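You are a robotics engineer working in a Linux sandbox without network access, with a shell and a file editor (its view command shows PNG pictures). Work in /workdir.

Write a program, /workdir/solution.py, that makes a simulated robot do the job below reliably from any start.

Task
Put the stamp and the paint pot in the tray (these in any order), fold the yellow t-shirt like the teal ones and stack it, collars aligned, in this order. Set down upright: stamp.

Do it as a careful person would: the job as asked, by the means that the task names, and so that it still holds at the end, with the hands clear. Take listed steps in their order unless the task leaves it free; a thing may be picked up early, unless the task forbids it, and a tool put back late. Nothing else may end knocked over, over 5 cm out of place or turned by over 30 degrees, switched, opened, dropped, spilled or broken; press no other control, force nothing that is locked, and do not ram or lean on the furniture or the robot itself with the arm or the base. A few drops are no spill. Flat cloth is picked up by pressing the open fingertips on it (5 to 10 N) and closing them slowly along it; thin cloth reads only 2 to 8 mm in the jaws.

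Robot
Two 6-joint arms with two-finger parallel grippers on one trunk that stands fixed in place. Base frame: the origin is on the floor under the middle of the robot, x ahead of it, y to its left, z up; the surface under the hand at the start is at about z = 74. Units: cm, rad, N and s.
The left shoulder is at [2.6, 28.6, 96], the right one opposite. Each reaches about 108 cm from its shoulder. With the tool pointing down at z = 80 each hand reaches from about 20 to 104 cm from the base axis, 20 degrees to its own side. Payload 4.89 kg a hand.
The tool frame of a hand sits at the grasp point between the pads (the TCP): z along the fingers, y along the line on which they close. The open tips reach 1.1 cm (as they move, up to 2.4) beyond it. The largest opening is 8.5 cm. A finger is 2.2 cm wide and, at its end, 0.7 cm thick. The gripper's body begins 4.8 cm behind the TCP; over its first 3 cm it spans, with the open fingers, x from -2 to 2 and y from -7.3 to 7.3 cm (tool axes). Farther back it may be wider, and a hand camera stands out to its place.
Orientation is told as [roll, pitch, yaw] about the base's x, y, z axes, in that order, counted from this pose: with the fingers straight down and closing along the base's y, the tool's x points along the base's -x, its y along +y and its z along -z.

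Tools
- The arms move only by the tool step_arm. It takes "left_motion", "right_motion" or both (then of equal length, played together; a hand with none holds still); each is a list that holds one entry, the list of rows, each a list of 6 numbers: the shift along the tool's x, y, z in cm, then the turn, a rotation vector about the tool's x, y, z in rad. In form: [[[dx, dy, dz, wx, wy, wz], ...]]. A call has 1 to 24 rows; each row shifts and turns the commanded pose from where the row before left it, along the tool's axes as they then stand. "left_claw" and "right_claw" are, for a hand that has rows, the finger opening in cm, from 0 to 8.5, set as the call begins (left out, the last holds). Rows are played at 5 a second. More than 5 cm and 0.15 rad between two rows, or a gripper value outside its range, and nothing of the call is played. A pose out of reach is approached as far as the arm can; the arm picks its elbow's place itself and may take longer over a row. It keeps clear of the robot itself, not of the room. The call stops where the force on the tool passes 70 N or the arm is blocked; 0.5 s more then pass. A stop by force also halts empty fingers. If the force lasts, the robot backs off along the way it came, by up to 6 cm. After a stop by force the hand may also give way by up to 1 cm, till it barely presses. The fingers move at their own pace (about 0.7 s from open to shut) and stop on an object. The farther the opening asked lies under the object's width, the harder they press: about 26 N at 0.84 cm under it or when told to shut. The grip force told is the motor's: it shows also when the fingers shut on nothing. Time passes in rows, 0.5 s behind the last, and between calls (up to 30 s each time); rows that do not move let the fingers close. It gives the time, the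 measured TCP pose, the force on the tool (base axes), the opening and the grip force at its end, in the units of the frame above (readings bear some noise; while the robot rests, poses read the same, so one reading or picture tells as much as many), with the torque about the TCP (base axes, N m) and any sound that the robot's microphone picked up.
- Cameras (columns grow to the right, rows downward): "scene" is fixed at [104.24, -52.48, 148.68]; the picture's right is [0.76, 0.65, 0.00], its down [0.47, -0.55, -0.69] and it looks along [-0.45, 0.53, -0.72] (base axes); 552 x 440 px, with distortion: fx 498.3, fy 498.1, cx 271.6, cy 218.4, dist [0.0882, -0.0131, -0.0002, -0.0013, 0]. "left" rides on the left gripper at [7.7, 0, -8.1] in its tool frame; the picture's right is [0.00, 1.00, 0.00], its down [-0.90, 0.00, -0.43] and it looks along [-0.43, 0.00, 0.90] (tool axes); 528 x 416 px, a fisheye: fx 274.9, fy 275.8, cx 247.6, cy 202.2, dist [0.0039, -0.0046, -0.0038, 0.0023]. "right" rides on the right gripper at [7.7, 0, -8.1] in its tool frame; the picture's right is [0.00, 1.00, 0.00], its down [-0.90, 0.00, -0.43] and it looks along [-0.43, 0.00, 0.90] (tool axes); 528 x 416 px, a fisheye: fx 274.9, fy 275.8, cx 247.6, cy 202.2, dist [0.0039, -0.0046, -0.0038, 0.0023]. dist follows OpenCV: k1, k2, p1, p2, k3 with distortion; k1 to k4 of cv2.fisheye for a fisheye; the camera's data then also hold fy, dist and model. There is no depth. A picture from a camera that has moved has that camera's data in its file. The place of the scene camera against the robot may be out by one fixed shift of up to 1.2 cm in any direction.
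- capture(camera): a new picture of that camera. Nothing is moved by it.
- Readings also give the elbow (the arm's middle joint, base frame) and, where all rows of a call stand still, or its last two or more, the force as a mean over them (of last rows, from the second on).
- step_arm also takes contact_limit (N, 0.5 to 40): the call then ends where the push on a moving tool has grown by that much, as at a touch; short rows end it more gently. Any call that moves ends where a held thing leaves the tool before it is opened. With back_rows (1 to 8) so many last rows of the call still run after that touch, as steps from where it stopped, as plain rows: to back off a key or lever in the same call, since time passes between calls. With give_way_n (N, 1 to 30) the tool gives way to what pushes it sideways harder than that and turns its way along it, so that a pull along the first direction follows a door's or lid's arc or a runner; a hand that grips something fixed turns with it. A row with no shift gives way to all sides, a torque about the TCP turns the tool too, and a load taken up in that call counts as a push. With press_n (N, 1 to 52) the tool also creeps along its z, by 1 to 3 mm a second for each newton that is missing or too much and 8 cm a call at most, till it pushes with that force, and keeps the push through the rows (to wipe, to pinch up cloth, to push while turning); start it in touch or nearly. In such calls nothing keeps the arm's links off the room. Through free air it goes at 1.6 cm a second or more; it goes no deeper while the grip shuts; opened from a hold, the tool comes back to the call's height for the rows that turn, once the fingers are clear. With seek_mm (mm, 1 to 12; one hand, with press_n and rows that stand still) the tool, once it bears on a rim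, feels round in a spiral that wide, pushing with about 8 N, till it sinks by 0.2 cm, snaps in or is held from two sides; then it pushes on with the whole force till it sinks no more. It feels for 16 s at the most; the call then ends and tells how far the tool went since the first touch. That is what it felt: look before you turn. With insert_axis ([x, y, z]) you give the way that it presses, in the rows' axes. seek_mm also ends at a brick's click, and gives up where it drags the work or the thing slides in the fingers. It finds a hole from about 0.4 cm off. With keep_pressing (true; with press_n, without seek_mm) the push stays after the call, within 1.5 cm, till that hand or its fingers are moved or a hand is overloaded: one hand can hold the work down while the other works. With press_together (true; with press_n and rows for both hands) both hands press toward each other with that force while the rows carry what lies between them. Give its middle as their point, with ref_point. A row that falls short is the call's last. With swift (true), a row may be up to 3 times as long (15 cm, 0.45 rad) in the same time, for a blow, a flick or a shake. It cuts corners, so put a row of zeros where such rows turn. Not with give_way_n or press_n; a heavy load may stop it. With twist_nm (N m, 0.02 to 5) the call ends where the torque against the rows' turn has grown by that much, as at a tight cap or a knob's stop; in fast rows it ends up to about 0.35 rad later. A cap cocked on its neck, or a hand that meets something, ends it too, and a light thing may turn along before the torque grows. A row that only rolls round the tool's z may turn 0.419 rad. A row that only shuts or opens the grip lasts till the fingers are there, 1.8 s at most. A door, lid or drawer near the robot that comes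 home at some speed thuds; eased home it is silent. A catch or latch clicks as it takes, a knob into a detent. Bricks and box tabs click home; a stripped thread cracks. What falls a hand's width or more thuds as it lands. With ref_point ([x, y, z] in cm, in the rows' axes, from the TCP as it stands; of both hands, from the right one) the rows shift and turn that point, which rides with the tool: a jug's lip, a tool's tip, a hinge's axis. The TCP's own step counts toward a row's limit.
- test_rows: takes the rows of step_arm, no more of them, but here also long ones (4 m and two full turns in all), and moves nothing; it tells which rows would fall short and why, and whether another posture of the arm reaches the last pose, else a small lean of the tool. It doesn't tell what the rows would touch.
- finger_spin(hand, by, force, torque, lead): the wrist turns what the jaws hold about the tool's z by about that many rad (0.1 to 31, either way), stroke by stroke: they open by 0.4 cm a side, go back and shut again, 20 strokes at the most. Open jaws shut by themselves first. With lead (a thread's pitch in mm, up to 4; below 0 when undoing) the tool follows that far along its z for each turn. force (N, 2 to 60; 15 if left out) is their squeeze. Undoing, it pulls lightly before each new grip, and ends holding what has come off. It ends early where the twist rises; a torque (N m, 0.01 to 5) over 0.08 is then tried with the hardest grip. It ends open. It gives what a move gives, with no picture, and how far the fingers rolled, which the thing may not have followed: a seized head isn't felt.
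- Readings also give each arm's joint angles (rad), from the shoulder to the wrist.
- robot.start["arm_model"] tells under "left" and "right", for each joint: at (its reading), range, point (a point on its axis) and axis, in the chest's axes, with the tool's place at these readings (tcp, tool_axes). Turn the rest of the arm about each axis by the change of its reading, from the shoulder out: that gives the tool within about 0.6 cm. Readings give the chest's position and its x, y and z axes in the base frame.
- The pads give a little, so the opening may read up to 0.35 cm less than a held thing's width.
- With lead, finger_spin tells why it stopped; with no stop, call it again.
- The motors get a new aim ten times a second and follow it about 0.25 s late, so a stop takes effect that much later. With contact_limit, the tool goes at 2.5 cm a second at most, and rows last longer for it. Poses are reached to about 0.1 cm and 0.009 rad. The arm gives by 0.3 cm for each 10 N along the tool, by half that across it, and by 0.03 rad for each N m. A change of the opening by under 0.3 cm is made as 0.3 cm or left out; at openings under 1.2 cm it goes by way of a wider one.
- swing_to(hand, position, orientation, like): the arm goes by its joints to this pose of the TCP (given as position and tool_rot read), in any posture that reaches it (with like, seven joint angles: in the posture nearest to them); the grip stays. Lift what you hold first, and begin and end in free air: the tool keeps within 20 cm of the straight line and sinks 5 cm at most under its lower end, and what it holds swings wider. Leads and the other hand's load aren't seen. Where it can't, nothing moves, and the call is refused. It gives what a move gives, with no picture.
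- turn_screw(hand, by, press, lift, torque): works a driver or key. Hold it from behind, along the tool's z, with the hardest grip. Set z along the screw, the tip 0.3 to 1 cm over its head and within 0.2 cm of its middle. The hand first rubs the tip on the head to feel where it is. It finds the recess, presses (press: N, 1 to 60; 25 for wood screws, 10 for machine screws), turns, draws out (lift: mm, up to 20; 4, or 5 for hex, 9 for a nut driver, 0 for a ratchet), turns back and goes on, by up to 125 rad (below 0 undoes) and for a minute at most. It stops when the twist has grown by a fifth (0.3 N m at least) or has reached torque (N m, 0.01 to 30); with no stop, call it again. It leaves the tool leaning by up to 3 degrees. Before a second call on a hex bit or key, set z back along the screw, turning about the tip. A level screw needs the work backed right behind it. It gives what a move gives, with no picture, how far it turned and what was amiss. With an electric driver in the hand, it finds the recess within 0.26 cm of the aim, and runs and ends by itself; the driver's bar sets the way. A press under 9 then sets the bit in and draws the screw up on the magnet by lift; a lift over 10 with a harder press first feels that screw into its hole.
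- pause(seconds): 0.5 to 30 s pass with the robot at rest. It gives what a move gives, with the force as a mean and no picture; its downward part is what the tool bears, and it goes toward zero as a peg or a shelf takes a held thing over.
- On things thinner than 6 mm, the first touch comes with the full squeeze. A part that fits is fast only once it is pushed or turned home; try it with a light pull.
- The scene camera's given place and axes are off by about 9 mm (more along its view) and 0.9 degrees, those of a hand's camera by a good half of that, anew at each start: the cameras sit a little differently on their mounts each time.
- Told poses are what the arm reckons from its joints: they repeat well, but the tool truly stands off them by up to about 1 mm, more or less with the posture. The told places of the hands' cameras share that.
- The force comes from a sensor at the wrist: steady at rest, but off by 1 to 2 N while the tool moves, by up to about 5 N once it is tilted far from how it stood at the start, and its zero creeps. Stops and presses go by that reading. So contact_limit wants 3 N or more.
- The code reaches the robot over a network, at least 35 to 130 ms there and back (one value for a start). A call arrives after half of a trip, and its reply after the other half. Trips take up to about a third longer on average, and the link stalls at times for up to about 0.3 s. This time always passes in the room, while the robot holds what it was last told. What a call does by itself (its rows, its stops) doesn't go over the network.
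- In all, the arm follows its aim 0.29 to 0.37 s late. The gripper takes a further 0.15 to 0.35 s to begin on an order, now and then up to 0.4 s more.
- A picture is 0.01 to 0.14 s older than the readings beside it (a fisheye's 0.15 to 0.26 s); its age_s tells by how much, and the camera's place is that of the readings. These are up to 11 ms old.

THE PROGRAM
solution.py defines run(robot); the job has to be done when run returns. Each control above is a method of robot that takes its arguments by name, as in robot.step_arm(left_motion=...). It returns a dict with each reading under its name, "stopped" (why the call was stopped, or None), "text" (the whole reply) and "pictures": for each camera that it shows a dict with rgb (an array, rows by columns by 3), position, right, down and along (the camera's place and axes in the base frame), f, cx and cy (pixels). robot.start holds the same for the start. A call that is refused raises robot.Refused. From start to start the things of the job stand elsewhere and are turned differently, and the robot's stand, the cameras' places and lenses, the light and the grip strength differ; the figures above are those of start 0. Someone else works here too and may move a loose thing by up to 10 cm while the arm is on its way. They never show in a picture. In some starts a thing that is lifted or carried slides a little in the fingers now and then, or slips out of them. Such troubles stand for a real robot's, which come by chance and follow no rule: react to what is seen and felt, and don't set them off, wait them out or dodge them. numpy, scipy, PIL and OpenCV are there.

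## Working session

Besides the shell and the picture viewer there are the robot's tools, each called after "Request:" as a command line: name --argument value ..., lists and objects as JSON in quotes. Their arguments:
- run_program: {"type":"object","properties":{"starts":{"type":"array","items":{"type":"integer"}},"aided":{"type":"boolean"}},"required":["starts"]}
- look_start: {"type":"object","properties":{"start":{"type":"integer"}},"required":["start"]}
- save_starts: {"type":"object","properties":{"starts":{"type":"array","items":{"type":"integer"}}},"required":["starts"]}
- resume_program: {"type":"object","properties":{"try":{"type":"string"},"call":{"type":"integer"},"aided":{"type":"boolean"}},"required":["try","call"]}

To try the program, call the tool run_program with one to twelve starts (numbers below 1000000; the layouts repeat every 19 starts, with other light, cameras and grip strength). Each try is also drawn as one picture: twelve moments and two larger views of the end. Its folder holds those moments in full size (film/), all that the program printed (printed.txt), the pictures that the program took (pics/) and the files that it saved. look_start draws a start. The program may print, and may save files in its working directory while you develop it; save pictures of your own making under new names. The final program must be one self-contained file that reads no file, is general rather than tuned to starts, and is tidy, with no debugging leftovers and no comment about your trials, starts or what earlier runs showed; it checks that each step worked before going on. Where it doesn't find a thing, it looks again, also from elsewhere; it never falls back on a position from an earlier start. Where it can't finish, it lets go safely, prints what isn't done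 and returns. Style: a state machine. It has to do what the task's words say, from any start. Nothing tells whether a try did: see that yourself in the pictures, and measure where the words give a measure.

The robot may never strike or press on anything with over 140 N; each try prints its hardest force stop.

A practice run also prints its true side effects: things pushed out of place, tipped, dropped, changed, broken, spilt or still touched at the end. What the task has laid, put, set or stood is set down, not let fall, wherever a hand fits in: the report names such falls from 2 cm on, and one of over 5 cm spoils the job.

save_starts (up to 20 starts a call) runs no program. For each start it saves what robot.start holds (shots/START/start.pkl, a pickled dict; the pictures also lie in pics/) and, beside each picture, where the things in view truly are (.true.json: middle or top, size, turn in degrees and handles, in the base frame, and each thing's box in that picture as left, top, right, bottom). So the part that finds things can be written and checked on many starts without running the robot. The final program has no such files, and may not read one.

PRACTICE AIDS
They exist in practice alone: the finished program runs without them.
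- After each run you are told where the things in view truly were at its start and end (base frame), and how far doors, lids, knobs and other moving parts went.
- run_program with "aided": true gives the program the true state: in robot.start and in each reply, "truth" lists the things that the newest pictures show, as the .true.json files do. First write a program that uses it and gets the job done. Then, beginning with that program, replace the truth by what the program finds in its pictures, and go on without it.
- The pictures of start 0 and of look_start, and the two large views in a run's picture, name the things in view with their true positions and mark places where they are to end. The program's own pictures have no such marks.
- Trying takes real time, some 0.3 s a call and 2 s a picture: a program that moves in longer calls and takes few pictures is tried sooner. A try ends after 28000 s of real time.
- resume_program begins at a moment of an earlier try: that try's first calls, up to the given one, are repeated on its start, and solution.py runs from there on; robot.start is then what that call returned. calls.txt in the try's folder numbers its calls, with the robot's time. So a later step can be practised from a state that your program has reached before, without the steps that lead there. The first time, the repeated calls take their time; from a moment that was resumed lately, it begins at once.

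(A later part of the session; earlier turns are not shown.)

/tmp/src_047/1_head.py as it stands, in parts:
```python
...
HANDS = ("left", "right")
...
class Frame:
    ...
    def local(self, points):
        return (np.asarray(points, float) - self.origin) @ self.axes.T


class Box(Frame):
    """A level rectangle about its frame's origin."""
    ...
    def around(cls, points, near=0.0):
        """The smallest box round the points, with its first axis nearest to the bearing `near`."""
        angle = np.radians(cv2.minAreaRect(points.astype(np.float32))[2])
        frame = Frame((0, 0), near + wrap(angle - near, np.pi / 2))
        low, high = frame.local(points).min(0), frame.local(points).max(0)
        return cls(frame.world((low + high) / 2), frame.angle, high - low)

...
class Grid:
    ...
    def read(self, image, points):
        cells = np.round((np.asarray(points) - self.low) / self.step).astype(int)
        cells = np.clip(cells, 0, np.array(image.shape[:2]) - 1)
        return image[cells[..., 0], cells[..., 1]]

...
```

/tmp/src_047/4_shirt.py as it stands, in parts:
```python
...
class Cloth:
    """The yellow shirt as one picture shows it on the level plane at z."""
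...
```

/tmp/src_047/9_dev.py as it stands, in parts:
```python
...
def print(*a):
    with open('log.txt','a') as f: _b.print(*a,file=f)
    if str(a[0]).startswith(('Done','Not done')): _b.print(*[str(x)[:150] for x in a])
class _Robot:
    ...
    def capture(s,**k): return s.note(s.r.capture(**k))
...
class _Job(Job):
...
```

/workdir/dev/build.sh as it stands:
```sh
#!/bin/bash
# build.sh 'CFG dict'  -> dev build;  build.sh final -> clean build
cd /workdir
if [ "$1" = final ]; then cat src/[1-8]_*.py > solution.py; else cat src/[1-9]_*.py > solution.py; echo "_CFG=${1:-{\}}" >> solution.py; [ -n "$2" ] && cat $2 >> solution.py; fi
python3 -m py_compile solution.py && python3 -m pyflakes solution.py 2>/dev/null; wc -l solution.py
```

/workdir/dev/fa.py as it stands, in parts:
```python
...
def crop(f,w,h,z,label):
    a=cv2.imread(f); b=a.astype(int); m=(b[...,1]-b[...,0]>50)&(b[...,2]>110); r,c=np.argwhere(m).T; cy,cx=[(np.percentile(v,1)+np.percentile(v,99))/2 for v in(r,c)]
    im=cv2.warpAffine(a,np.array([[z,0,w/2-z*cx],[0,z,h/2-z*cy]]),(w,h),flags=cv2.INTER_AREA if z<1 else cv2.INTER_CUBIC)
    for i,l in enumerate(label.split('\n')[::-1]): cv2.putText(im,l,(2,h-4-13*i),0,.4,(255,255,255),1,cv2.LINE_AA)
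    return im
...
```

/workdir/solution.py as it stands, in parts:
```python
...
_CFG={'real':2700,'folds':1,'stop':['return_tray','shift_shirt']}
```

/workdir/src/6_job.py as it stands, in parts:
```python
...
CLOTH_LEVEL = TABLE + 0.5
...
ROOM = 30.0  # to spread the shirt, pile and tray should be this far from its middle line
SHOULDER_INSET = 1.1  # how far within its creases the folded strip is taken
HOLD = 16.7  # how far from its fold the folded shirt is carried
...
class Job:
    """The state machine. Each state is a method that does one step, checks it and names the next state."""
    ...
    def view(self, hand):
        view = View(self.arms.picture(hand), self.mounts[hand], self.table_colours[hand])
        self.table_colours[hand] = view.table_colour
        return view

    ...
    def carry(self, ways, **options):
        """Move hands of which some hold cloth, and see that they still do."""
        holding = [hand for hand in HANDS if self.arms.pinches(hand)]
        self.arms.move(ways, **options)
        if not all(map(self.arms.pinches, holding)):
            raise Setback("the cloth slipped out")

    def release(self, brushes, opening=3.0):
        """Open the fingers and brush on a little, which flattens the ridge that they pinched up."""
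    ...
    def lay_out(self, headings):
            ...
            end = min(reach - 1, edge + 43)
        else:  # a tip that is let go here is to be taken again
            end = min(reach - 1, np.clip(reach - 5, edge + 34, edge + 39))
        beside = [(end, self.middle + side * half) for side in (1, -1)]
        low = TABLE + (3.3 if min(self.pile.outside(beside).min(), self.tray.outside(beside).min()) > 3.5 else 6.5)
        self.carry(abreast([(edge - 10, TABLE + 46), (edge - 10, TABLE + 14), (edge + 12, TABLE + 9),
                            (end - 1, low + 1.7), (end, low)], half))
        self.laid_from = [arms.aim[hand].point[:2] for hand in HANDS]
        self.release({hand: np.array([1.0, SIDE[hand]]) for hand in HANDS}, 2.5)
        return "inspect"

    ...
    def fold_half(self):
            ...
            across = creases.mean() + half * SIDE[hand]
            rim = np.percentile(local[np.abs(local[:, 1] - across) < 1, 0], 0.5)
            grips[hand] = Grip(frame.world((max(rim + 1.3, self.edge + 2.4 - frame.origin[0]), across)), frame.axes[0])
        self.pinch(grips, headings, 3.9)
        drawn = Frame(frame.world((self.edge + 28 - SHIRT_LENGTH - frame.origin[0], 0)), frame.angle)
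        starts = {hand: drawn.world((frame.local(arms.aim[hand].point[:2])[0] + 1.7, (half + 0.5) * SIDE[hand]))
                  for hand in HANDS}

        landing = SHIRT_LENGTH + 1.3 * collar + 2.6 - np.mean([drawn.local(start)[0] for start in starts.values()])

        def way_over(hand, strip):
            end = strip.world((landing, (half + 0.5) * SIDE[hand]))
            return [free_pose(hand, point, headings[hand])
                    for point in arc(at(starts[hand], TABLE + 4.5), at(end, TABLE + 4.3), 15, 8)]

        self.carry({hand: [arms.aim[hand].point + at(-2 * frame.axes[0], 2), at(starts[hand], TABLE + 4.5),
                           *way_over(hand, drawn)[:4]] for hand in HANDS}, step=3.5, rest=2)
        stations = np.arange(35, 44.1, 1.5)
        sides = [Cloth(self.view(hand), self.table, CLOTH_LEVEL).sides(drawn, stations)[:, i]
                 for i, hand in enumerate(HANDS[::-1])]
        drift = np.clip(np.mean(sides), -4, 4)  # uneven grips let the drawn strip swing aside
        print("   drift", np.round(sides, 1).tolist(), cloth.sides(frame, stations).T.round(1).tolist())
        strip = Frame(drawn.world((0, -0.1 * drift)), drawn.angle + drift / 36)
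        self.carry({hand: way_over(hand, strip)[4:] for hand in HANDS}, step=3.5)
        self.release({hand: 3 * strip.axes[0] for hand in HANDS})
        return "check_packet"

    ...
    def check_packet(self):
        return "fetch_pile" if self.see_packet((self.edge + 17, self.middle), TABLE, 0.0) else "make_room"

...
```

View /workdir/viz/a.png

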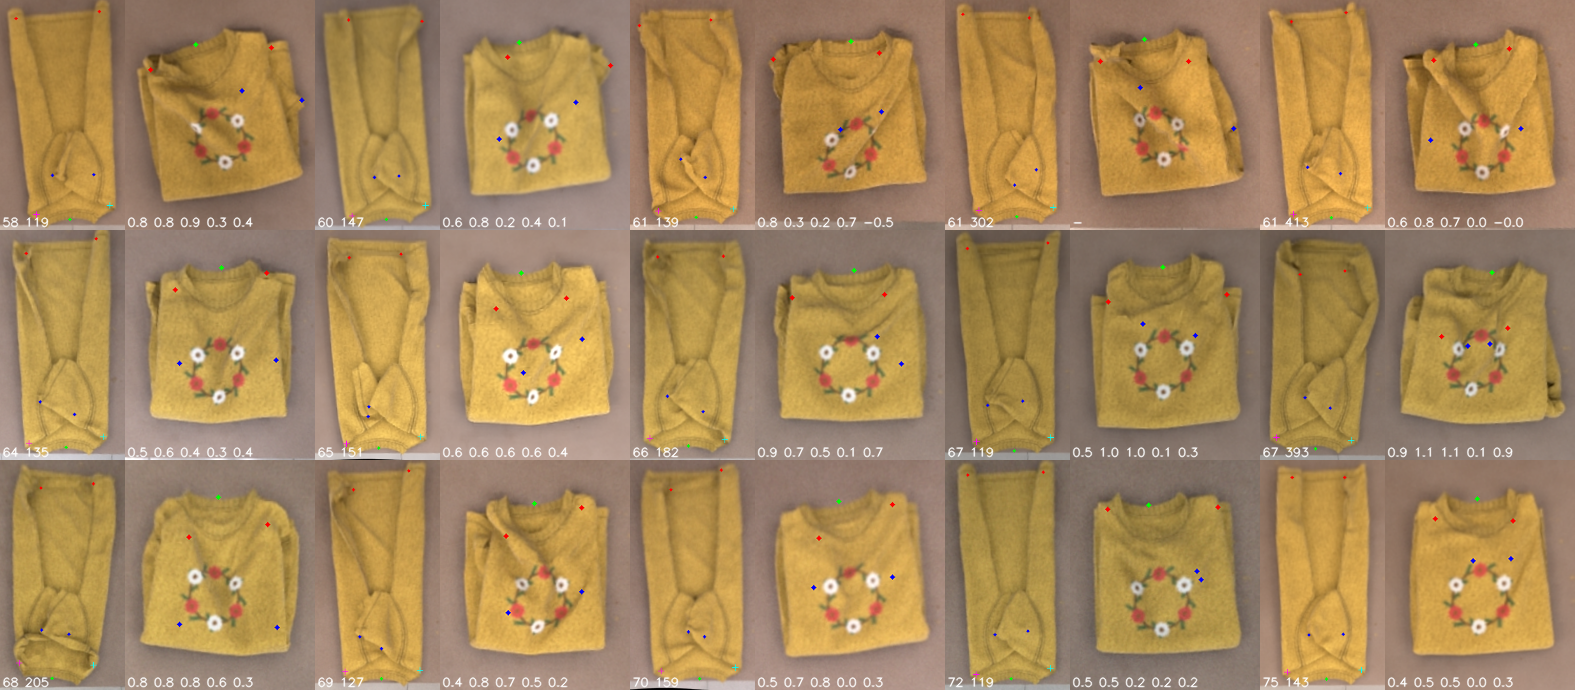

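```bash
cd /workdir && cat dev/ed.py; grep -n "truth\|packet" runs/046_start54/log.txt | head -12; sed -n '/def fold_half/,/return "check_packet"/p' src/6_job.py > /tmp/fh.txt
python3 - <<'E'
s=open('/tmp/fh.txt').read()
s=s.replace('SHOULDER_INSET',"_CFG.get('inset',1.1)").replace(', 15, 8)]',", _CFG.get('h',15), 8)]")
s=s.replace("""self.carry({hand: way_over(hand, strip)[4:] for hand in HANDS}, step=3.5)""","""self.carry({hand: way_over(hand, strip)[4:] for hand in HANDS}, **_CFG.get('opt',dict(step=3.5)))""")
s+='''
    def see_packet(self,*a):
        r=Job.see_packet(self,*a)
        t=[t for t in self.robot.truth if t['name']=='yellow t-shirt'][0]
        c=Box.around(np.array(t['corners'])[:,:2])
        _b.print('tips',c.local(np.array(t['own_corners'])[:,:2]).round(1).tolist(),'size',c.size.round(1),'top',t['top_z'],[l for l in open('log.txt') if 'packet [' in l][-1][-50:])
        return r
'''
open('/tmp/x_fh.py','w').write('class _Job(_Job):\n'+s)
E
dev/build.sh "{'stop':['fetch_pile','make_room']}" /tmp/x_fh.py
```

```text
class Ed:
    def __init__(s,p): s.p='/workdir/src/'+p; s.s=open(s.p).read()
    def rep(s,a,b):
        assert s.s.count(a)==1,(s.s.count(a),a); s.s=s.s.replace(a,b); s.save()
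    def span(s,a,b,new):
        i=s.s.index(a); j=s.s.index(b,i); s.s=s.s[:i]+new+s.s[j:]; s.save()
    def save(s): open(s.p,'w').write(s.s)
4:   truth {'centre': [81.4, -0.4, 74.7], 'corners': [[105.6, 10.3, 75.9], [60.1, 8.5, 74.6], [60.3, -9.7, 75.1], [106.7, -11.4, 75.8]], 'top_z': 77.3, 'lies_open': 0.53}
11:   truth {'centre': [67.8, -0.5, 78.4], 'corners': [[85.3, 11.3, 75.6], [59.3, 9.9, 75.1], [59.3, -10.0, 76.5], [87.2, -10.5, 75.5]], 'top_z': 91.8, 'lies_open': 0.33}
13:   truth {'centre': [67.8, -0.5, 78.4], 'corners': [[85.3, 11.3, 75.6], [59.3, 9.9, 75.1], [59.3, -10.0, 76.5], [87.2, -10.5, 75.5]], 'top_z': 91.8, 'lies_open': 0.33}
19: == check_packet @157 t=369 real 134 
21:   truth {'centre': [75.4, 0.1, 75.2], 'corners': [[84.8, 11.8, 74.7], [64.3, 10.4, 75.3], [65.2, -9.8, 76.2], [86.7, -10.7, 75.2]], 'top_z': 78.3, 'lies_open': 0.28}
22:   cloth c159_check_packet.png area 491 whole True print 15 cam [ 70.2  -3.  118.6]
23:   packet [76.4  0.5] [23.2 21.5] 2 size/stray/fill/centre/collar [0.51, 0.68, 0.3, 0.17, 0.15]
36:   truth {'centre': [75.4, 0.1, 75.2], 'corners': [[84.8, 11.8, 74.7], [64.3, 10.4, 75.3], [65.2, -9.8, 76.2], [86.7, -10.7, 75.2]], 'top_z': 78.3, 'lies_open': 0.28}
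40:   packet [76.4  0.6] [23.1 21.3] 2 size/stray/fill/centre/collar [0.58, 0.71, 0.24, 0.05, 0.19]
52:   truth {'centre': [82.4, -36.3, 79.3], 'corners': [[91.8, -23.1, 78.3], [71.2, -26.2, 79.4], [72.5, -46.4, 80.2], [92.9, -47.3, 79.9]], 'top_z': 82.0, 'lies_open': 0.28}
56:   packet [ 83.2 -35.8] [22.7 21.1] 3 size/stray/fill/centre/collar [0.77, 0.92, -0.34, 0.16, 0.42]
63:   truth {'centre': [82.4, -36.3, 79.3], 'corners': [[91.8, -23.1, 78.3], [71.2, -26.2, 79.4], [72.5, -46.4, 80.2], [92.9, -47.3, 79.9]], 'top_z': 82.0, 'lies_open': 0.28}
1731 solution.py
```

Request:
resume_program --try "039_start54" --call 146 --aided true

```text
start 54: the program ran to its end; ended at 377 s after 15 calls; force stops 0; side effects: tee tray was pushed out of place; picture: runs/048_start54/film.png
truly, at the start (base frame, cm): stamp middle [78.8, 8.8, 77.1], turned 14.0 degrees; tray top [79.1, 20.8, 74.4], turned 79.0 degrees; paint pot middle [85.1, 0.6, 76.7], turned 70.0 degrees; yellow t-shirt middle [85.2, -18.9, 77.0], its own corners (two of the hem, then the upper outer ends) [[77.5, -16.9, 74.2], [84.1, -21.8, 74.5], [84.0, -27.5, 74.1], [79.7, -10.0, 74.1]], the middle of its top edge [95.1, -21.4, 74.9], 18% lying open; tray middle [79.1, 20.8, 75.1], turned 79.0 degrees; folded teal t-shirt middle [85.6, -42.7, 77.1], turned -95.0 degrees; folded teal t-shirt middle [86.5, -44.0, 75.0], turned -97.0 degrees
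truly, at the end (base frame, cm): stamp middle [78.4, 40.1, 77.5], turned 14.0 degrees; tray top [82.8, 39.1, 74.4], turned 79.0 degrees; paint pot middle [87.5, 38.2, 77.1], turned 70.0 degrees; yellow t-shirt middle [75.3, 0.2, 75.3], its own corners (two of the hem, then the upper outer ends) [[83.8, 9.5, 74.4], [85.0, -7.3, 74.3], [78.9, 0.1, 74.4], [77.2, -2.9, 75.1]], the middle of its top edge [87.1, 1.9, 74.2], 28% lying open; tray middle [82.8, 39.1, 75.1], turned 79.0 degrees; folded teal t-shirt middle [85.6, -42.7, 77.1], turned -95.0 degrees; folded teal t-shirt middle [86.5, -44.0, 75.0], turned -97.0 degrees
tips [[9.5, 7.4], [8.6, -9.4], [3.4, -1.3], [1.4, -4.1]] size [22.5 21.1] top 78.1 centre/collar [0.48, 0.77, 0.5, 0.08, 0.52, 0.65]

Not done: the yellow t-shirt is not folded and stacked neatly; the tray is not back in its place
```

```bash
cd /workdir && grep -n "== fold_half" runs/047_start93/log.txt runs/047_start78/log.txt runs/047_start87/log.txt runs/047_start86/log.txt; sed -n '/== fold_half/,/== check_packet/p' runs/047_start93/log.txt | cut -c1-220; dev/build.sh "{'stop':['fetch_pile','make_room'],'opt':dict(step=9,swift=True)}" /tmp/x_fh.py
```

```text
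runs/047_start93/log.txt:143: == fold_half @112 t=260 real 1492 
runs/047_start78/log.txt:130: == fold_half @105 t=239 real 1269 
runs/047_start87/log.txt:224: == fold_half @167 t=382 real 2265 
runs/047_start86/log.txt:186: == fold_half @148 t=310 real 1503 
 == fold_half @112 t=260 real 1492 
  #113 [262 +1.8 r2] l [ 68.4   5.3 121.9] F[-0.4 -1.2  0. ] g8.48 r [ 56.3 -28.9 105.8] F[-0.3  0.1  0.2] g3.99 
   truth {'centre': [81.4, 4.0, 74.7], 'corners': [[107.1, 14.7, 75.5], [60.7, 14.6, 74.5], [60.6, -5.5, 75.0], [107.1, -6.2, 75.0]], 'top_z': 77.6, 'lies_open': 0.56}
   cloth c114_fold_half.png area 1022 whole True print 0 cam [ 58.7   4.9 128.2]
   pinch {'left': array([62. , 13.6]), 'right': array([62.1, -4.9])}
  #115 [267 +4.7 r8] l [61.8 13.5 76.9] F[ 0.4 -0.3  1.6] g3.97 r [62.1 -5.  76.8] F[-0.3 -0.5  1.6] g3.99 
  #116 [269 +2.0 r18] l [61.9 13.4 76.7] F[0.2 0.  3.8] g3.97 r [62.2 -5.  76.6] F[-0.5 -0.8  5.9] g3.97 press_n 
  #117 [272 +2.8 r35] l [61.9 13.4 76.8] F[ 1.3 -0.3  7.1] g0.44 r [62.2 -5.  76.8] F[0.4 0.4 8.5] g0.44 press_n 
  #118 [276 +4.3 r52] l [63.6 14.  93. ] F[-0.2 -1.1  0.1] g0.4 r [63.5 -5.4 93. ] F[ 0.2  1.  -0.7] g0.44 
   truth {'centre': [67.3, 4.6, 78.9], 'corners': [[85.5, 15.5, 74.6], [59.2, 15.3, 75.0], [59.8, -5.9, 75.5], [85.7, -5.2, 75.0]], 'top_z': 92.3, 'lies_open': 0.33}
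   cloth c119_fold_half.png area 289 whole False print 0 cam [ 62.5 -12.3 100.9]
   truth {'centre': [67.3, 4.6, 78.9], 'corners': [[85.5, 15.5, 74.6], [59.2, 15.3, 75.0], [59.8, -5.9, 75.5], [85.7, -5.2, 75.0]], 'top_z': 92.3, 'lies_open': 0.33}
   cloth c120_fold_half.png area 347 whole False print 0 cam [ 63.3  21.9 101.6]
   drift [[-10.2, -10.1, -10.1, -10.1, -10.1, -10.0, -10.0], [11.1, 11.1, 11.1, 11.1, 11.2, 11.2, 11.2]] [[-11.0, -11.0, -10.9, -11.1, -11.1, -11.1, -11.0], [10.8, 10.9, 10.9, 10.9, 10.9, 11.2, 11.2]]
  #121 [280 +3.8 r38] l [84.2 14.3 78. ] F[-0.1 -0.5  3.9] g0.4 r [84.1 -5.2 78. ] F[-0.2  0.3  3.8] g0.44 
  #122 [281 +1.6 r25] l [84.2 14.3 77.8] F[ 0.4 -0.2  1. ] g3.0 r [84.1 -5.2 77.9] F[ 0.3 -0.3  0.9] g3.04 
  #123 [283 +1.6 r16] l [87.2 14.3 82.4] F[ 0.4 -0.1  0.2] g3.0 r [87.  -5.2 82.5] F[ 0.8 -0.5 -0.5] g3.04 
 == check_packet @123 t=283 real 1698 
1731 solution.py
```

Request:
resume_program --try "047_start93" --call 112 --aided true

```text
start 93: the program ran to its end; ended at 289 s after 15 calls; force stops 0; side effects: none; picture: runs/049_start93/film.png
truly, at the start (base frame, cm): stamp middle [74.1, 12.0, 77.1], turned 46.0 degrees; tray top [76.0, 42.0, 74.4], turned -90.0 degrees; paint pot middle [85.6, 12.4, 76.7], turned 37.0 degrees; yellow t-shirt middle [80.4, -4.4, 77.0], its own corners (two of the hem, then the upper outer ends) [[72.8, -2.0, 74.2], [79.2, -7.2, 74.5], [78.8, -12.9, 74.1], [75.4, 4.8, 74.1]], the middle of its top edge [90.2, -7.4, 74.9], 18% lying open; tray middle [76.0, 42.0, 75.1], turned -90.0 degrees; folded teal t-shirt middle [79.5, -36.1, 77.1], turned -94.0 degrees; folded teal t-shirt middle [80.4, -37.3, 75.0], turned -97.0 degrees
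truly, at the end (base frame, cm): stamp middle [71.4, 42.0, 77.5], turned -12.0 degrees; tray top [76.0, 42.0, 74.4], turned -90.0 degrees; paint pot middle [80.8, 42.1, 77.1], turned 37.0 degrees; yellow t-shirt middle [75.5, 4.7, 75.4], its own corners (two of the hem, then the upper outer ends) [[85.3, 8.7, 74.4], [82.9, -0.9, 75.0], [76.0, -1.9, 75.2], [74.1, 14.5, 75.4]], the middle of its top edge [87.8, 4.5, 74.2], 29% lying open; tray middle [76.0, 42.0, 75.1], turned -90.0 degrees; folded teal t-shirt middle [79.5, -36.1, 77.1], turned -94.0 degrees; folded teal t-shirt middle [80.4, -37.3, 75.0], turned -97.0 degrees
tips [[9.1, 4.0], [6.6, -5.6], [-0.3, -6.6], [-2.1, 9.9]] size [22.8 21.4] top 77.7 centre/collar [0.27, 0.59, 0.29, 0.55, 0.26, 0.4]

Not done: the yellow t-shirt is not folded and stacked neatly
```

```bash
cd /workdir && python3 - <<'E'
s=open('/tmp/x_fh.py').read()
s=s.replace("        stations = np.arange(35","        self.snap()\n        stations = np.arange(35")
s=s.replace("""        self.carry({hand: way_over(hand, strip)[4:] for hand in HANDS}, **_CFG.get('opt',dict(step=3.5)))""","""        if _CFG.get('steps'):
            for i in range(4,8):
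                self.carry({hand: way_over(hand, strip)[i:i+1] for hand in HANDS}, step=3.5); self.snap()
        else:
            self.carry({hand: way_over(hand, strip)[4:] for hand in HANDS}, **_CFG.get('opt',dict(step=3.5)))""")
s+='''
    def snap(self):
        p=self.robot.capture(camera='scene')['pictures']['scene']; cv2.imwrite(f's{self.robot.n}.png',p['rgb'][...,::-1])
        t=[t for t in self.robot.truth if t['name']=='yellow t-shirt'][0]; _b.print(np.round(self.arms.aim['left'].point,1),t['own_corners'][2:])
'''
open('/tmp/x_fh.py','w').write(s)
E
dev/build.sh "{'stop':['fetch_pile','make_room'],'steps':1}" /tmp/x_fh.py
```

```text
1740 solution.py
```

Request:
resume_program --try "047_start93" --call 112 --aided true

```text
start 93: the program ran to its end; ended at 297 s after 23 calls; force stops 0; side effects: none; picture: runs/050_start93/film.png
truly, at the start (base frame, cm): stamp middle [74.1, 12.0, 77.1], turned 46.0 degrees; tray top [76.0, 42.0, 74.4], turned -90.0 degrees; paint pot middle [85.6, 12.4, 76.7], turned 37.0 degrees; yellow t-shirt middle [80.4, -4.4, 77.0], its own corners (two of the hem, then the upper outer ends) [[72.8, -2.0, 74.2], [79.2, -7.2, 74.5], [78.8, -12.9, 74.1], [75.4, 4.8, 74.1]], the middle of its top edge [90.2, -7.4, 74.9], 18% lying open; tray middle [76.0, 42.0, 75.1], turned -90.0 degrees; folded teal t-shirt middle [79.5, -36.1, 77.1], turned -94.0 degrees; folded teal t-shirt middle [80.4, -37.3, 75.0], turned -97.0 degrees
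truly, at the end (base frame, cm): stamp middle [71.4, 42.0, 77.5], turned -12.0 degrees; tray top [76.0, 42.0, 74.4], turned -90.0 degrees; paint pot middle [80.8, 42.1, 77.1], turned 37.0 degrees; yellow t-shirt middle [75.8, 2.8, 75.3], its own corners (two of the hem, then the upper outer ends) [[86.0, 7.2, 74.5], [83.6, -2.4, 75.4], [77.2, -7.9, 74.1], [74.5, 14.6, 75.2]], the middle of its top edge [87.8, 2.3, 74.9], 28% lying open; tray middle [76.0, 42.0, 75.1], turned -90.0 degrees; folded teal t-shirt middle [79.5, -36.1, 77.1], turned -94.0 degrees; folded teal t-shirt middle [80.4, -37.3, 75.0], turned -97.0 degrees
[63.6 14.1 93.4] [[70.7, -6.8, 80.4], [68.5, 14.2, 77.6]]
[71.7 13.1 92.2] [[76.4, -7.9, 78.4], [73.2, 14.1, 76.2]]
[78.5 12.8 88.9] [[77.5, -8.0, 74.7], [74.1, 14.4, 74.8]]
[83.  12.6 84. ] [[77.3, -7.9, 74.1], [74.0, 14.5, 74.9]]
[84.6 12.5 78.3] [[77.2, -7.9, 74.1], [74.4, 14.6, 75.2]]
tips [[9.7, 3.3], [7.1, -6.2], [0.6, -11.6], [-1.6, 11.0]] size [21.4 21.2] top 78.3 centre/collar [0.1, 1.55, 0.45, 0.73, 0.02, 0.91]

Not done: the yellow t-shirt is not folded and stacked neatly
```

```bash
cd /workdir && python3 - <<'E'
import cv2,glob,numpy as np
fs=sorted(glob.glob('runs/050_start93/s1*.png')); print(fs)
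ims=[cv2.resize(cv2.imread(f)[130:310,170:380],None,fx=1.9,fy=1.9,interpolation=cv2.INTER_CUBIC) for f in fs]
while len(ims)%3: ims.append(ims[0]*0)
cv2.imwrite('viz/a.png',np.vstack([np.hstack(ims[i:i+3]) for i in range(0,len(ims),3)]))
E
grep "drift\|#1[12]" runs/050_start93/log.txt | cut -c1-200 | head -12
```

```text
['runs/050_start93/s119.png', 'runs/050_start93/s123.png', 'runs/050_start93/s125.png', 'runs/050_start93/s127.png', 'runs/050_start93/s129.png']
  #113 [262 +1.8 r1] l [ 68.4   5.3 121.9] F[ 0.2 -0.7  0.3] g8.48 r [ 56.3 -28.9 105.8] F[-0.2 -0.2 -0.2] g3.99 
  #115 [267 +4.6 r6] l [61.9 13.4 77. ] F[ 0.4 -0.3  0.9] g3.97 r [62.1 -5.  76.8] F[-0.5 -0.7  1.1] g3.99 
  #116 [269 +2.1 r12] l [61.9 13.4 76.7] F[ 0.3 -0.2  4.3] g3.97 r [62.2 -5.1 76.6] F[-0.4 -1.4  5. ] g3.93 press_n 
  #117 [275 +5.7 r46] l [62.  13.4 76.8] F[ 1.2 -1.1  7.1] g0.48 r [62.2 -5.  76.8] F[2.3 0.  6.6] g0.48 press_n 
  #118 [279 +4.4 r30] l [63.5 14.  93.1] F[ 0.  -0.6 -0.1] g0.27 r [63.5 -5.4 93.1] F[-0.2  0.2 -0.2] g0.44 
   drift [[-11.6, -11.5, -11.7, -11.7, -11.7, -11.8, -11.8], [9.7, 9.7, 9.5, 9.5, 9.6, 9.6, 9.6]] [[-11.0, -11.0, -10.9, -11.1, -11.1, -11.1, -11.0], [10.8, 10.8, 10.9, 10.9, 11.1, 11.2, 11.2]]
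  #122 [282 +2.5 r10] l [71.6 13.  91.9] F[ 0.2 -0.5  0.7] g0.27 r [71.1 -6.4 91.9] F[-0.6  0.2 -0.2] g0.44 
  #124 [283 +1.5 r10] l [78.3 12.8 88.6] F[ 0.1 -0.4  0.2] g0.27 r [77.7 -6.7 88.6] F[ 0.5  0.4 -0.2] g0.44 
  #126 [284 +1.3 r7] l [82.8 12.6 83.8] F[ 0.6 -0.1  1.3] g0.27 r [82.1 -7.  83.7] F[0.1 0.3 0.1] g0.44 
  #128 [286 +1.4 r9] l [84.5 12.5 78. ] F[-0.2 -0.7  1.5] g0.27 r [83.6 -7.  78.2] F[-0.3  1.   3.6] g0.48 
```

View /workdir/viz/a.png

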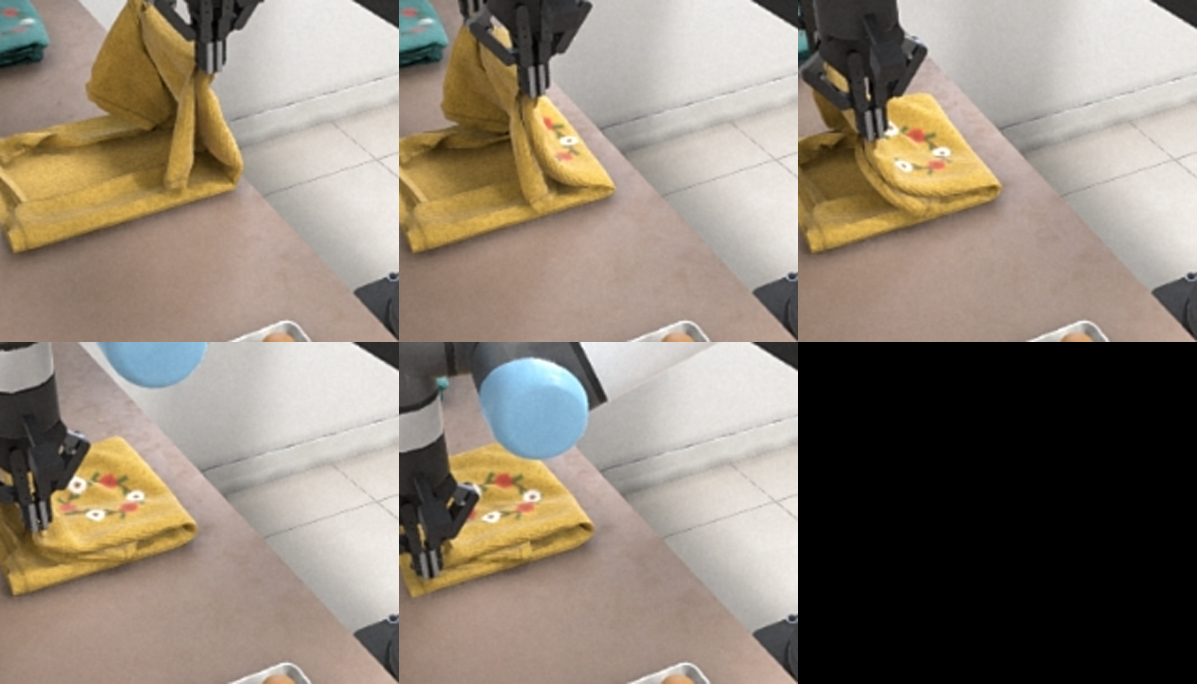

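```bash
cd /workdir && python3 - <<'E'
s=open('/tmp/x_fh.py').read()
s=s.replace("""        sides = [Cloth(self.view(hand), self.table, CLOTH_LEVEL).sides(drawn, stations)[:, i]
                 for i, hand in enumerate(HANDS[::-1])]
""","""        try:
            sides = [Cloth(self.view(hand), self.table, CLOTH_LEVEL).sides(drawn, stations)[:, i]
                 for i, hand in enumerate(HANDS[::-1])]
        except Setback: sides=[0]; _b.print('no sides')
""")
open('/tmp/x_fh.py','w').write(s)
E
dev/build.sh "{'stop':['fetch_pile','make_room'],'steps':1,'h':6}" /tmp/x_fh.py
cat > /tmp/sn.py <<'E'
import cv2,glob,numpy as np,sys
rows=[]
for r in sys.argv[1:]:
    fs=sorted(glob.glob(f'/workdir/runs/{r}_*/s1*.png'))
    ims=[cv2.resize(cv2.imread(f)[150:300,180:370],None,fx=1.5,fy=1.5,interpolation=cv2.INTER_CUBIC) for f in fs]
    ims+=[cv2.resize(cv2.imread(f)[170:370,110:340],(258,225)) for f in glob.glob(f'/workdir/runs/{r}_*/c*check_packet.png')]
    rows.append(np.hstack(ims))
w=max(r.shape[1] for r in rows); cv2.imwrite('/workdir/viz/a.png',np.vstack([np.pad(r,((0,0),(0,w-r.shape[1]),(0,0))) for r in rows]))
E
```

```text
1742 solution.py
```

Request:
resume_program --try "047_start93" --call 112 --aided true

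```text
start 93: the program ran to its end; ended at 296 s after 23 calls; force stops 0; side effects: none; picture: runs/051_start93/film.png
truly, at the start (base frame, cm): stamp middle [74.1, 12.0, 77.1], turned 46.0 degrees; tray top [76.0, 42.0, 74.4], turned -90.0 degrees; paint pot middle [85.6, 12.4, 76.7], turned 37.0 degrees; yellow t-shirt middle [80.4, -4.4, 77.0], its own corners (two of the hem, then the upper outer ends) [[72.8, -2.0, 74.2], [79.2, -7.2, 74.5], [78.8, -12.9, 74.1], [75.4, 4.8, 74.1]], the middle of its top edge [90.2, -7.4, 74.9], 18% lying open; tray middle [76.0, 42.0, 75.1], turned -90.0 degrees; folded teal t-shirt middle [79.5, -36.1, 77.1], turned -94.0 degrees; folded teal t-shirt middle [80.4, -37.3, 75.0], turned -97.0 degrees
truly, at the end (base frame, cm): stamp middle [71.4, 42.0, 77.5], turned -12.0 degrees; tray top [76.0, 42.0, 74.4], turned -90.0 degrees; paint pot middle [80.8, 42.1, 77.1], turned 37.0 degrees; yellow t-shirt middle [76.7, 4.7, 75.2], its own corners (two of the hem, then the upper outer ends) [[88.1, 9.9, 74.5], [86.5, -0.6, 75.2], [80.7, 5.1, 75.9], [78.8, 0.3, 75.1]], the middle of its top edge [87.3, 5.7, 75.7], 29% lying open; tray middle [76.0, 42.0, 75.1], turned -90.0 degrees; folded teal t-shirt middle [79.5, -36.1, 77.1], turned -94.0 degrees; folded teal t-shirt middle [80.4, -37.3, 75.0], turned -97.0 degrees
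[63.6 14.1 84.4] [[62.8, 5.0, 77.6], [61.3, 0.1, 76.6]]
[71.4 14.4 83.9] [[70.6, 5.3, 77.1], [69.4, 0.3, 76.0]]
[78.1 14.4 82.6] [[76.3, 5.2, 76.6], [74.9, 0.4, 75.3]]
[82.6 14.4 80.6] [[80.0, 5.2, 75.9], [78.2, 0.4, 74.9]]
[84.2 14.4 78.3] [[80.8, 5.2, 75.8], [78.7, 0.4, 75.0]]
tips [[10.9, 4.4], [8.8, -6.0], [3.3, -0.0], [1.2, -4.7]] size [22.9 21.4] top 77.4 ntre/collar [0.74, 0.49, 0.08, 0.36, -0.09, 0.21]

Not done: the yellow t-shirt is not folded and stacked neatly
```

```bash
cd /workdir && python3 /tmp/sn.py 051; grep "drift" runs/051_start93/log.txt
```

```text
   drift [[-10.2, -9.9, -9.9, -9.9, -9.9, -10.0, -9.8], [11.1, 11.1, 11.1, 11.1, 11.2, 11.2, 11.2]] [[-11.0, -11.0, -11.0, -11.1, -11.1, -11.1, -11.1], [10.8, 10.8, 10.9, 10.9, 11.1, 11.1, 11.2]]
```

View /workdir/viz/a.png

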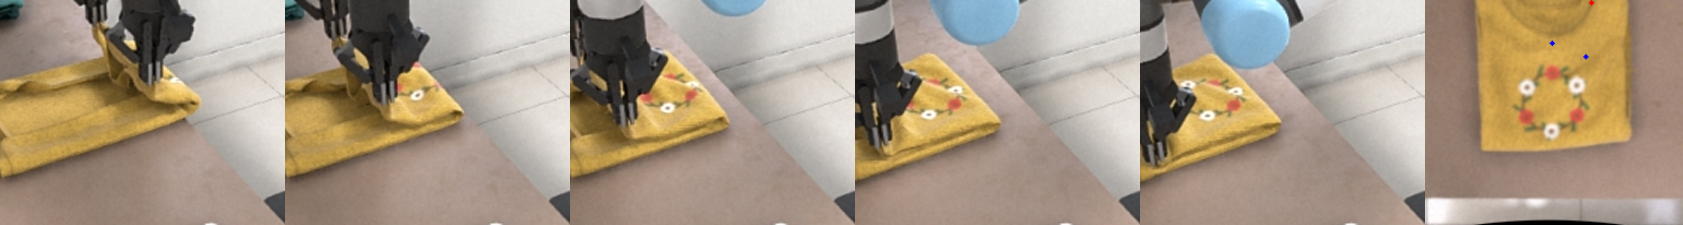

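```bash
cd /workdir && cat > /tmp/pk.py <<'E'
import sys,glob,cv2,numpy as np; sys.path.insert(0,'/workdir/dev'); from fa import crop
cv2.imwrite('/workdir/viz/a.png',np.hstack([crop(glob.glob(f'/workdir/runs/{r}_*/c*check_packet.png')[0],330,350,1.8,r) for r in sys.argv[1:]]))
E
python3 /tmp/pk.py 048 049 050 051; grep "packet \[" runs/051_start93/log.txt; grep "truth" runs/051_start93/log.txt | cut -c1-200
```

```text
   packet [77.3  4.7] [22.8 21.5] 2 size/stray/fill/centre/collar [0.74, 0.49, 0.08, 0.36, -0.09, 0.21]
   truth {'centre': [81.4, 4.0, 74.7], 'corners': [[107.1, 14.7, 75.5], [60.7, 14.6, 74.5], [60.6, -5.5, 75.0], [107.1, -6.2, 75.0]], 'top_z': 77.6, 'lies_open': 0.56}
   truth {'centre': [66.0, 4.6, 75.9], 'corners': [[86.5, 15.7, 74.6], [55.9, 15.0, 75.5], [56.9, -6.0, 76.0], [86.7, -5.1, 75.0]], 'top_z': 83.1, 'lies_open': 0.37}
   truth {'centre': [66.0, 4.6, 75.9], 'corners': [[86.5, 15.7, 74.6], [55.9, 15.0, 75.5], [56.9, -6.0, 76.0], [86.7, -5.1, 75.0]], 'top_z': 83.1, 'lies_open': 0.37}
   truth {'centre': [76.7, 4.7, 75.2], 'corners': [[88.3, 16.0, 74.2], [65.4, 15.0, 75.6], [67.0, -6.3, 74.5], [89.4, -5.0, 74.4]], 'top_z': 77.4, 'lies_open': 0.29}
```

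View /workdir/viz/a.png

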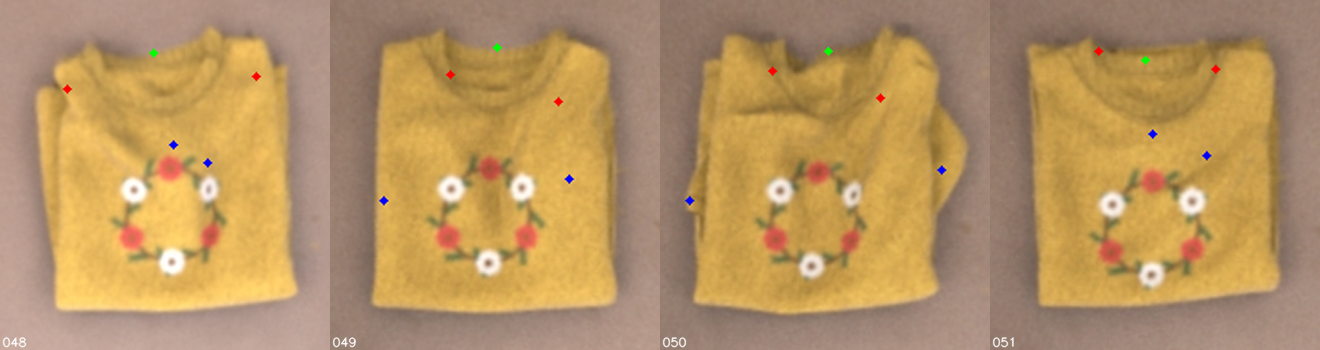

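```bash
cd /workdir && sed -i "s/t\['own_corners'\]\[2:\])/t['own_corners'],t['corners'][1][0])/; s/collar + 2.6 -/collar + _CFG.get('over',2.6) -/" /tmp/x_fh.py && dev/build.sh "{'stop':['fetch_pile','make_room'],'steps':1,'h':7,'over':4.2}" /tmp/x_fh.py
```

```text
1742 solution.py
```

Request:
resume_program --try "047_start93" --call 112 --aided true

```text
start 93: the program ran to its end; ended at 294 s after 23 calls; force stops 0; side effects: none; picture: runs/052_start93/film.png
truly, at the start (base frame, cm): stamp middle [74.1, 12.0, 77.1], turned 46.0 degrees; tray top [76.0, 42.0, 74.4], turned -90.0 degrees; paint pot middle [85.6, 12.4, 76.7], turned 37.0 degrees; yellow t-shirt middle [80.4, -4.4, 77.0], its own corners (two of the hem, then the upper outer ends) [[72.8, -2.0, 74.2], [79.2, -7.2, 74.5], [78.8, -12.9, 74.1], [75.4, 4.8, 74.1]], the middle of its top edge [90.2, -7.4, 74.9], 18% lying open; tray middle [76.0, 42.0, 75.1], turned -90.0 degrees; folded teal t-shirt middle [79.5, -36.1, 77.1], turned -94.0 degrees; folded teal t-shirt middle [80.4, -37.3, 75.0], turned -97.0 degrees
truly, at the end (base frame, cm): stamp middle [71.4, 42.0, 77.5], turned -12.0 degrees; tray top [76.0, 42.0, 74.4], turned -90.0 degrees; paint pot middle [80.8, 42.1, 77.1], turned 37.0 degrees; yellow t-shirt middle [77.5, 4.8, 75.2], its own corners (two of the hem, then the upper outer ends) [[87.9, 9.6, 74.4], [85.7, -1.0, 75.0], [82.1, 5.3, 75.9], [80.2, 0.6, 75.1]], the middle of its top edge [89.1, 4.5, 74.2], 28% lying open; tray middle [76.0, 42.0, 75.1], turned -90.0 degrees; folded teal t-shirt middle [79.5, -36.1, 77.1], turned -94.0 degrees; folded teal t-shirt middle [80.4, -37.3, 75.0], turned -97.0 degrees
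[64.4 14.1 85.4] [[85.6, 9.8, 74.4], [83.5, -1.0, 75.6], [64.5, 5.0, 78.3], [63.4, 0.0, 77.0]] 56.8
[72.5 14.5 84.8] [[85.6, 9.8, 74.4], [83.5, -1.0, 75.7], [72.0, 5.4, 77.7], [71.0, 0.4, 76.5]] 59.9
[79.5 14.6 83.3] [[85.6, 9.8, 74.4], [83.6, -1.0, 75.6], [78.1, 5.4, 76.7], [76.8, 0.5, 75.6]] 63.6
[84.1 14.6 81. ] [[87.2, 10.1, 74.4], [85.4, -1.2, 76.1], [81.6, 5.4, 75.8], [79.9, 0.6, 75.0]] 65.3
[85.8 14.6 78.3] [[88.0, 9.8, 74.7], [85.9, -1.1, 74.7], [82.3, 5.4, 75.7], [80.4, 0.6, 75.1]] 66.0
tips [[10.6, 4.2], [7.9, -6.3], [4.6, 0.1], [2.5, -4.5]] size [22.1 21.4] top 77.8 centre/collar [0.53, 0.53, 0.3, 0.53, 0.14, 0.11]

Not done: the yellow t-shirt is not folded and stacked neatly
```

```bash
cd /workdir && python3 - <<'E'
s=open('/tmp/x_fh.py').read()
s=s.replace("def way_over(hand, strip):","def way_over(hand, strip, h=_CFG.get('h2',10)):").replace("_CFG.get('h',15), 8","h, 8").replace("way_over(hand, drawn)[:4]","way_over(hand, drawn, _CFG.get('h',15))[:4]")
s=s.replace("        self.release(","        self.snap()\n        self.release(")
open('/tmp/x_fh.py','w').write(s)
E
dev/build.sh "{'stop':['fetch_pile','make_room'],'h':6.5,'h2':10,'over':3.4}" /tmp/x_fh.py
```

```text
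1743 solution.py
```

Request:
resume_program --try "047_start93" --call 112 --aided true

```text
start 93: the program ran to its end; ended at 294 s after 17 calls; force stops 0; side effects: none; picture: runs/053_start93/film.png
truly, at the start (base frame, cm): stamp middle [74.1, 12.0, 77.1], turned 46.0 degrees; tray top [76.0, 42.0, 74.4], turned -90.0 degrees; paint pot middle [85.6, 12.4, 76.7], turned 37.0 degrees; yellow t-shirt middle [80.4, -4.4, 77.0], its own corners (two of the hem, then the upper outer ends) [[72.8, -2.0, 74.2], [79.2, -7.2, 74.5], [78.8, -12.9, 74.1], [75.4, 4.8, 74.1]], the middle of its top edge [90.2, -7.4, 74.9], 18% lying open; tray middle [76.0, 42.0, 75.1], turned -90.0 degrees; folded teal t-shirt middle [79.5, -36.1, 77.1], turned -94.0 degrees; folded teal t-shirt middle [80.4, -37.3, 75.0], turned -97.0 degrees
truly, at the end (base frame, cm): stamp middle [71.4, 42.0, 77.5], turned -12.0 degrees; tray top [76.0, 42.0, 74.4], turned -90.0 degrees; paint pot middle [80.8, 42.1, 77.1], turned 37.0 degrees; yellow t-shirt middle [76.6, 5.1, 75.2], its own corners (two of the hem, then the upper outer ends) [[86.3, 10.1, 74.4], [84.3, -0.4, 75.1], [81.4, 5.8, 75.9], [79.8, 1.0, 75.1]], the middle of its top edge [88.3, 5.0, 74.2], 28% lying open; tray middle [76.0, 42.0, 75.1], turned -90.0 degrees; folded teal t-shirt middle [79.5, -36.1, 77.1], turned -94.0 degrees; folded teal t-shirt middle [80.4, -37.3, 75.0], turned -97.0 degrees
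[64.  14.1 84.9] [[85.8, 10.2, 74.5], [83.7, -0.6, 75.6], [63.4, 5.2, 78.0], [62.4, 0.2, 76.8]] 56.2
[84.9 14.9 78.3] [[86.3, 10.1, 74.4], [84.4, -0.6, 74.7], [81.5, 5.9, 75.7], [79.9, 1.0, 75.0]] 65.6
tips [[9.4, 4.5], [7.0, -5.9], [4.3, 0.3], [2.6, -4.4]] size [22.5 21.5] top 77.4 entre/collar [0.39, 0.45, 0.11, 0.36, 0.36, 0.07]

Not done: the yellow t-shirt is not folded and stacked neatly
```

Request:
resume_program --try "039_start54" --call 146 --aided true

```text
start 54: the program ran to its end; ended at 376 s after 17 calls; force stops 0; side effects: tee tray was pushed out of place; picture: runs/054_start54/film.png
truly, at the start (base frame, cm): stamp middle [78.8, 8.8, 77.1], turned 14.0 degrees; tray top [79.1, 20.8, 74.4], turned 79.0 degrees; paint pot middle [85.1, 0.6, 76.7], turned 70.0 degrees; yellow t-shirt middle [85.2, -18.9, 77.0], its own corners (two of the hem, then the upper outer ends) [[77.5, -16.9, 74.2], [84.1, -21.8, 74.5], [84.0, -27.5, 74.1], [79.7, -10.0, 74.1]], the middle of its top edge [95.1, -21.4, 74.9], 18% lying open; tray middle [79.1, 20.8, 75.1], turned 79.0 degrees; folded teal t-shirt middle [85.6, -42.7, 77.1], turned -95.0 degrees; folded teal t-shirt middle [86.5, -44.0, 75.0], turned -97.0 degrees
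truly, at the end (base frame, cm): stamp middle [78.4, 40.1, 77.5], turned 14.0 degrees; tray top [82.8, 39.1, 74.4], turned 79.0 degrees; paint pot middle [87.5, 38.2, 77.1], turned 70.0 degrees; yellow t-shirt middle [76.3, 0.0, 75.1], its own corners (two of the hem, then the upper outer ends) [[84.6, 9.2, 74.4], [86.1, -7.9, 74.3], [78.9, 5.0, 74.5], [79.1, -3.9, 74.8]], the middle of its top edge [88.6, 1.5, 74.3], 29% lying open; tray middle [82.8, 39.1, 75.1], turned 79.0 degrees; folded teal t-shirt middle [85.6, -42.7, 77.1], turned -95.0 degrees; folded teal t-shirt middle [86.5, -44.0, 75.0], turned -97.0 degrees
[64.2  8.7 84.9] [[85.3, 9.1, 74.6], [86.2, -8.2, 74.4], [62.6, 4.6, 75.2], [61.7, -4.5, 76.0]] 56.1
[85.3  9.6 78.3] [[85.5, 9.2, 74.2], [86.5, -8.1, 74.2], [79.5, 5.0, 74.5], [79.4, -4.0, 74.8]] 65.6
tips [[8.8, 7.6], [8.4, -9.6], [2.7, 4.1], [1.9, -4.8]] size [22.7 21. ] top 77.9 entre/collar [0.21, 0.7, 0.67, 0.03, 0.24, -0.02]

Not done: the yellow t-shirt is not folded and stacked neatly; the tray is not back in its place
```

```bash
cd /workdir && python3 /tmp/pk.py 051 052 053 054; grep -h "packet \[\|drift" runs/05[234]_*/log.txt | cut -c1-150
```

```text
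   drift [[-10.0, -9.9, -9.9, -9.9, -9.9, -9.8, -9.8], [11.3, 11.3, 11.1, 11.3, 11.4, 11.4, 11.4]] [[-11.0, -11.0, -11.0, -11.1, -11.1, -11.1, -11.1],
   packet [78.   4.6] [23.2 21.5] 1 size/stray/fill/centre/collar [0.53, 0.53, 0.3, 0.53, 0.14, 0.11]
   drift [[-9.8, -9.7, -9.7, -9.7, -9.7, -9.4, -9.4], [11.5, 11.5, 11.5, 11.5, 11.6, 11.6, 11.6]] [[-11.0, -11.0, -11.0, -11.1, -11.1, -11.1, -11.1], 
   packet [77.3  5.2] [23.5 21.2] 1 size/stray/fill/centre/collar [0.39, 0.45, 0.11, 0.36, 0.36, 0.07]
   drift [[-10.2, -10.2, -10.2, -10.2, -10.2, -10.1, -10.1], [10.9, 11.0, 11.2, 11.4, 11.4, 11.3, 11.3]] [[-10.7, -10.9, -10.9, -11.0, -11.0, -11.2, -
   packet [77.4  0.4] [23.8 21.7] 3 size/stray/fill/centre/collar [0.21, 0.7, 0.67, 0.03, 0.24, -0.02]
```

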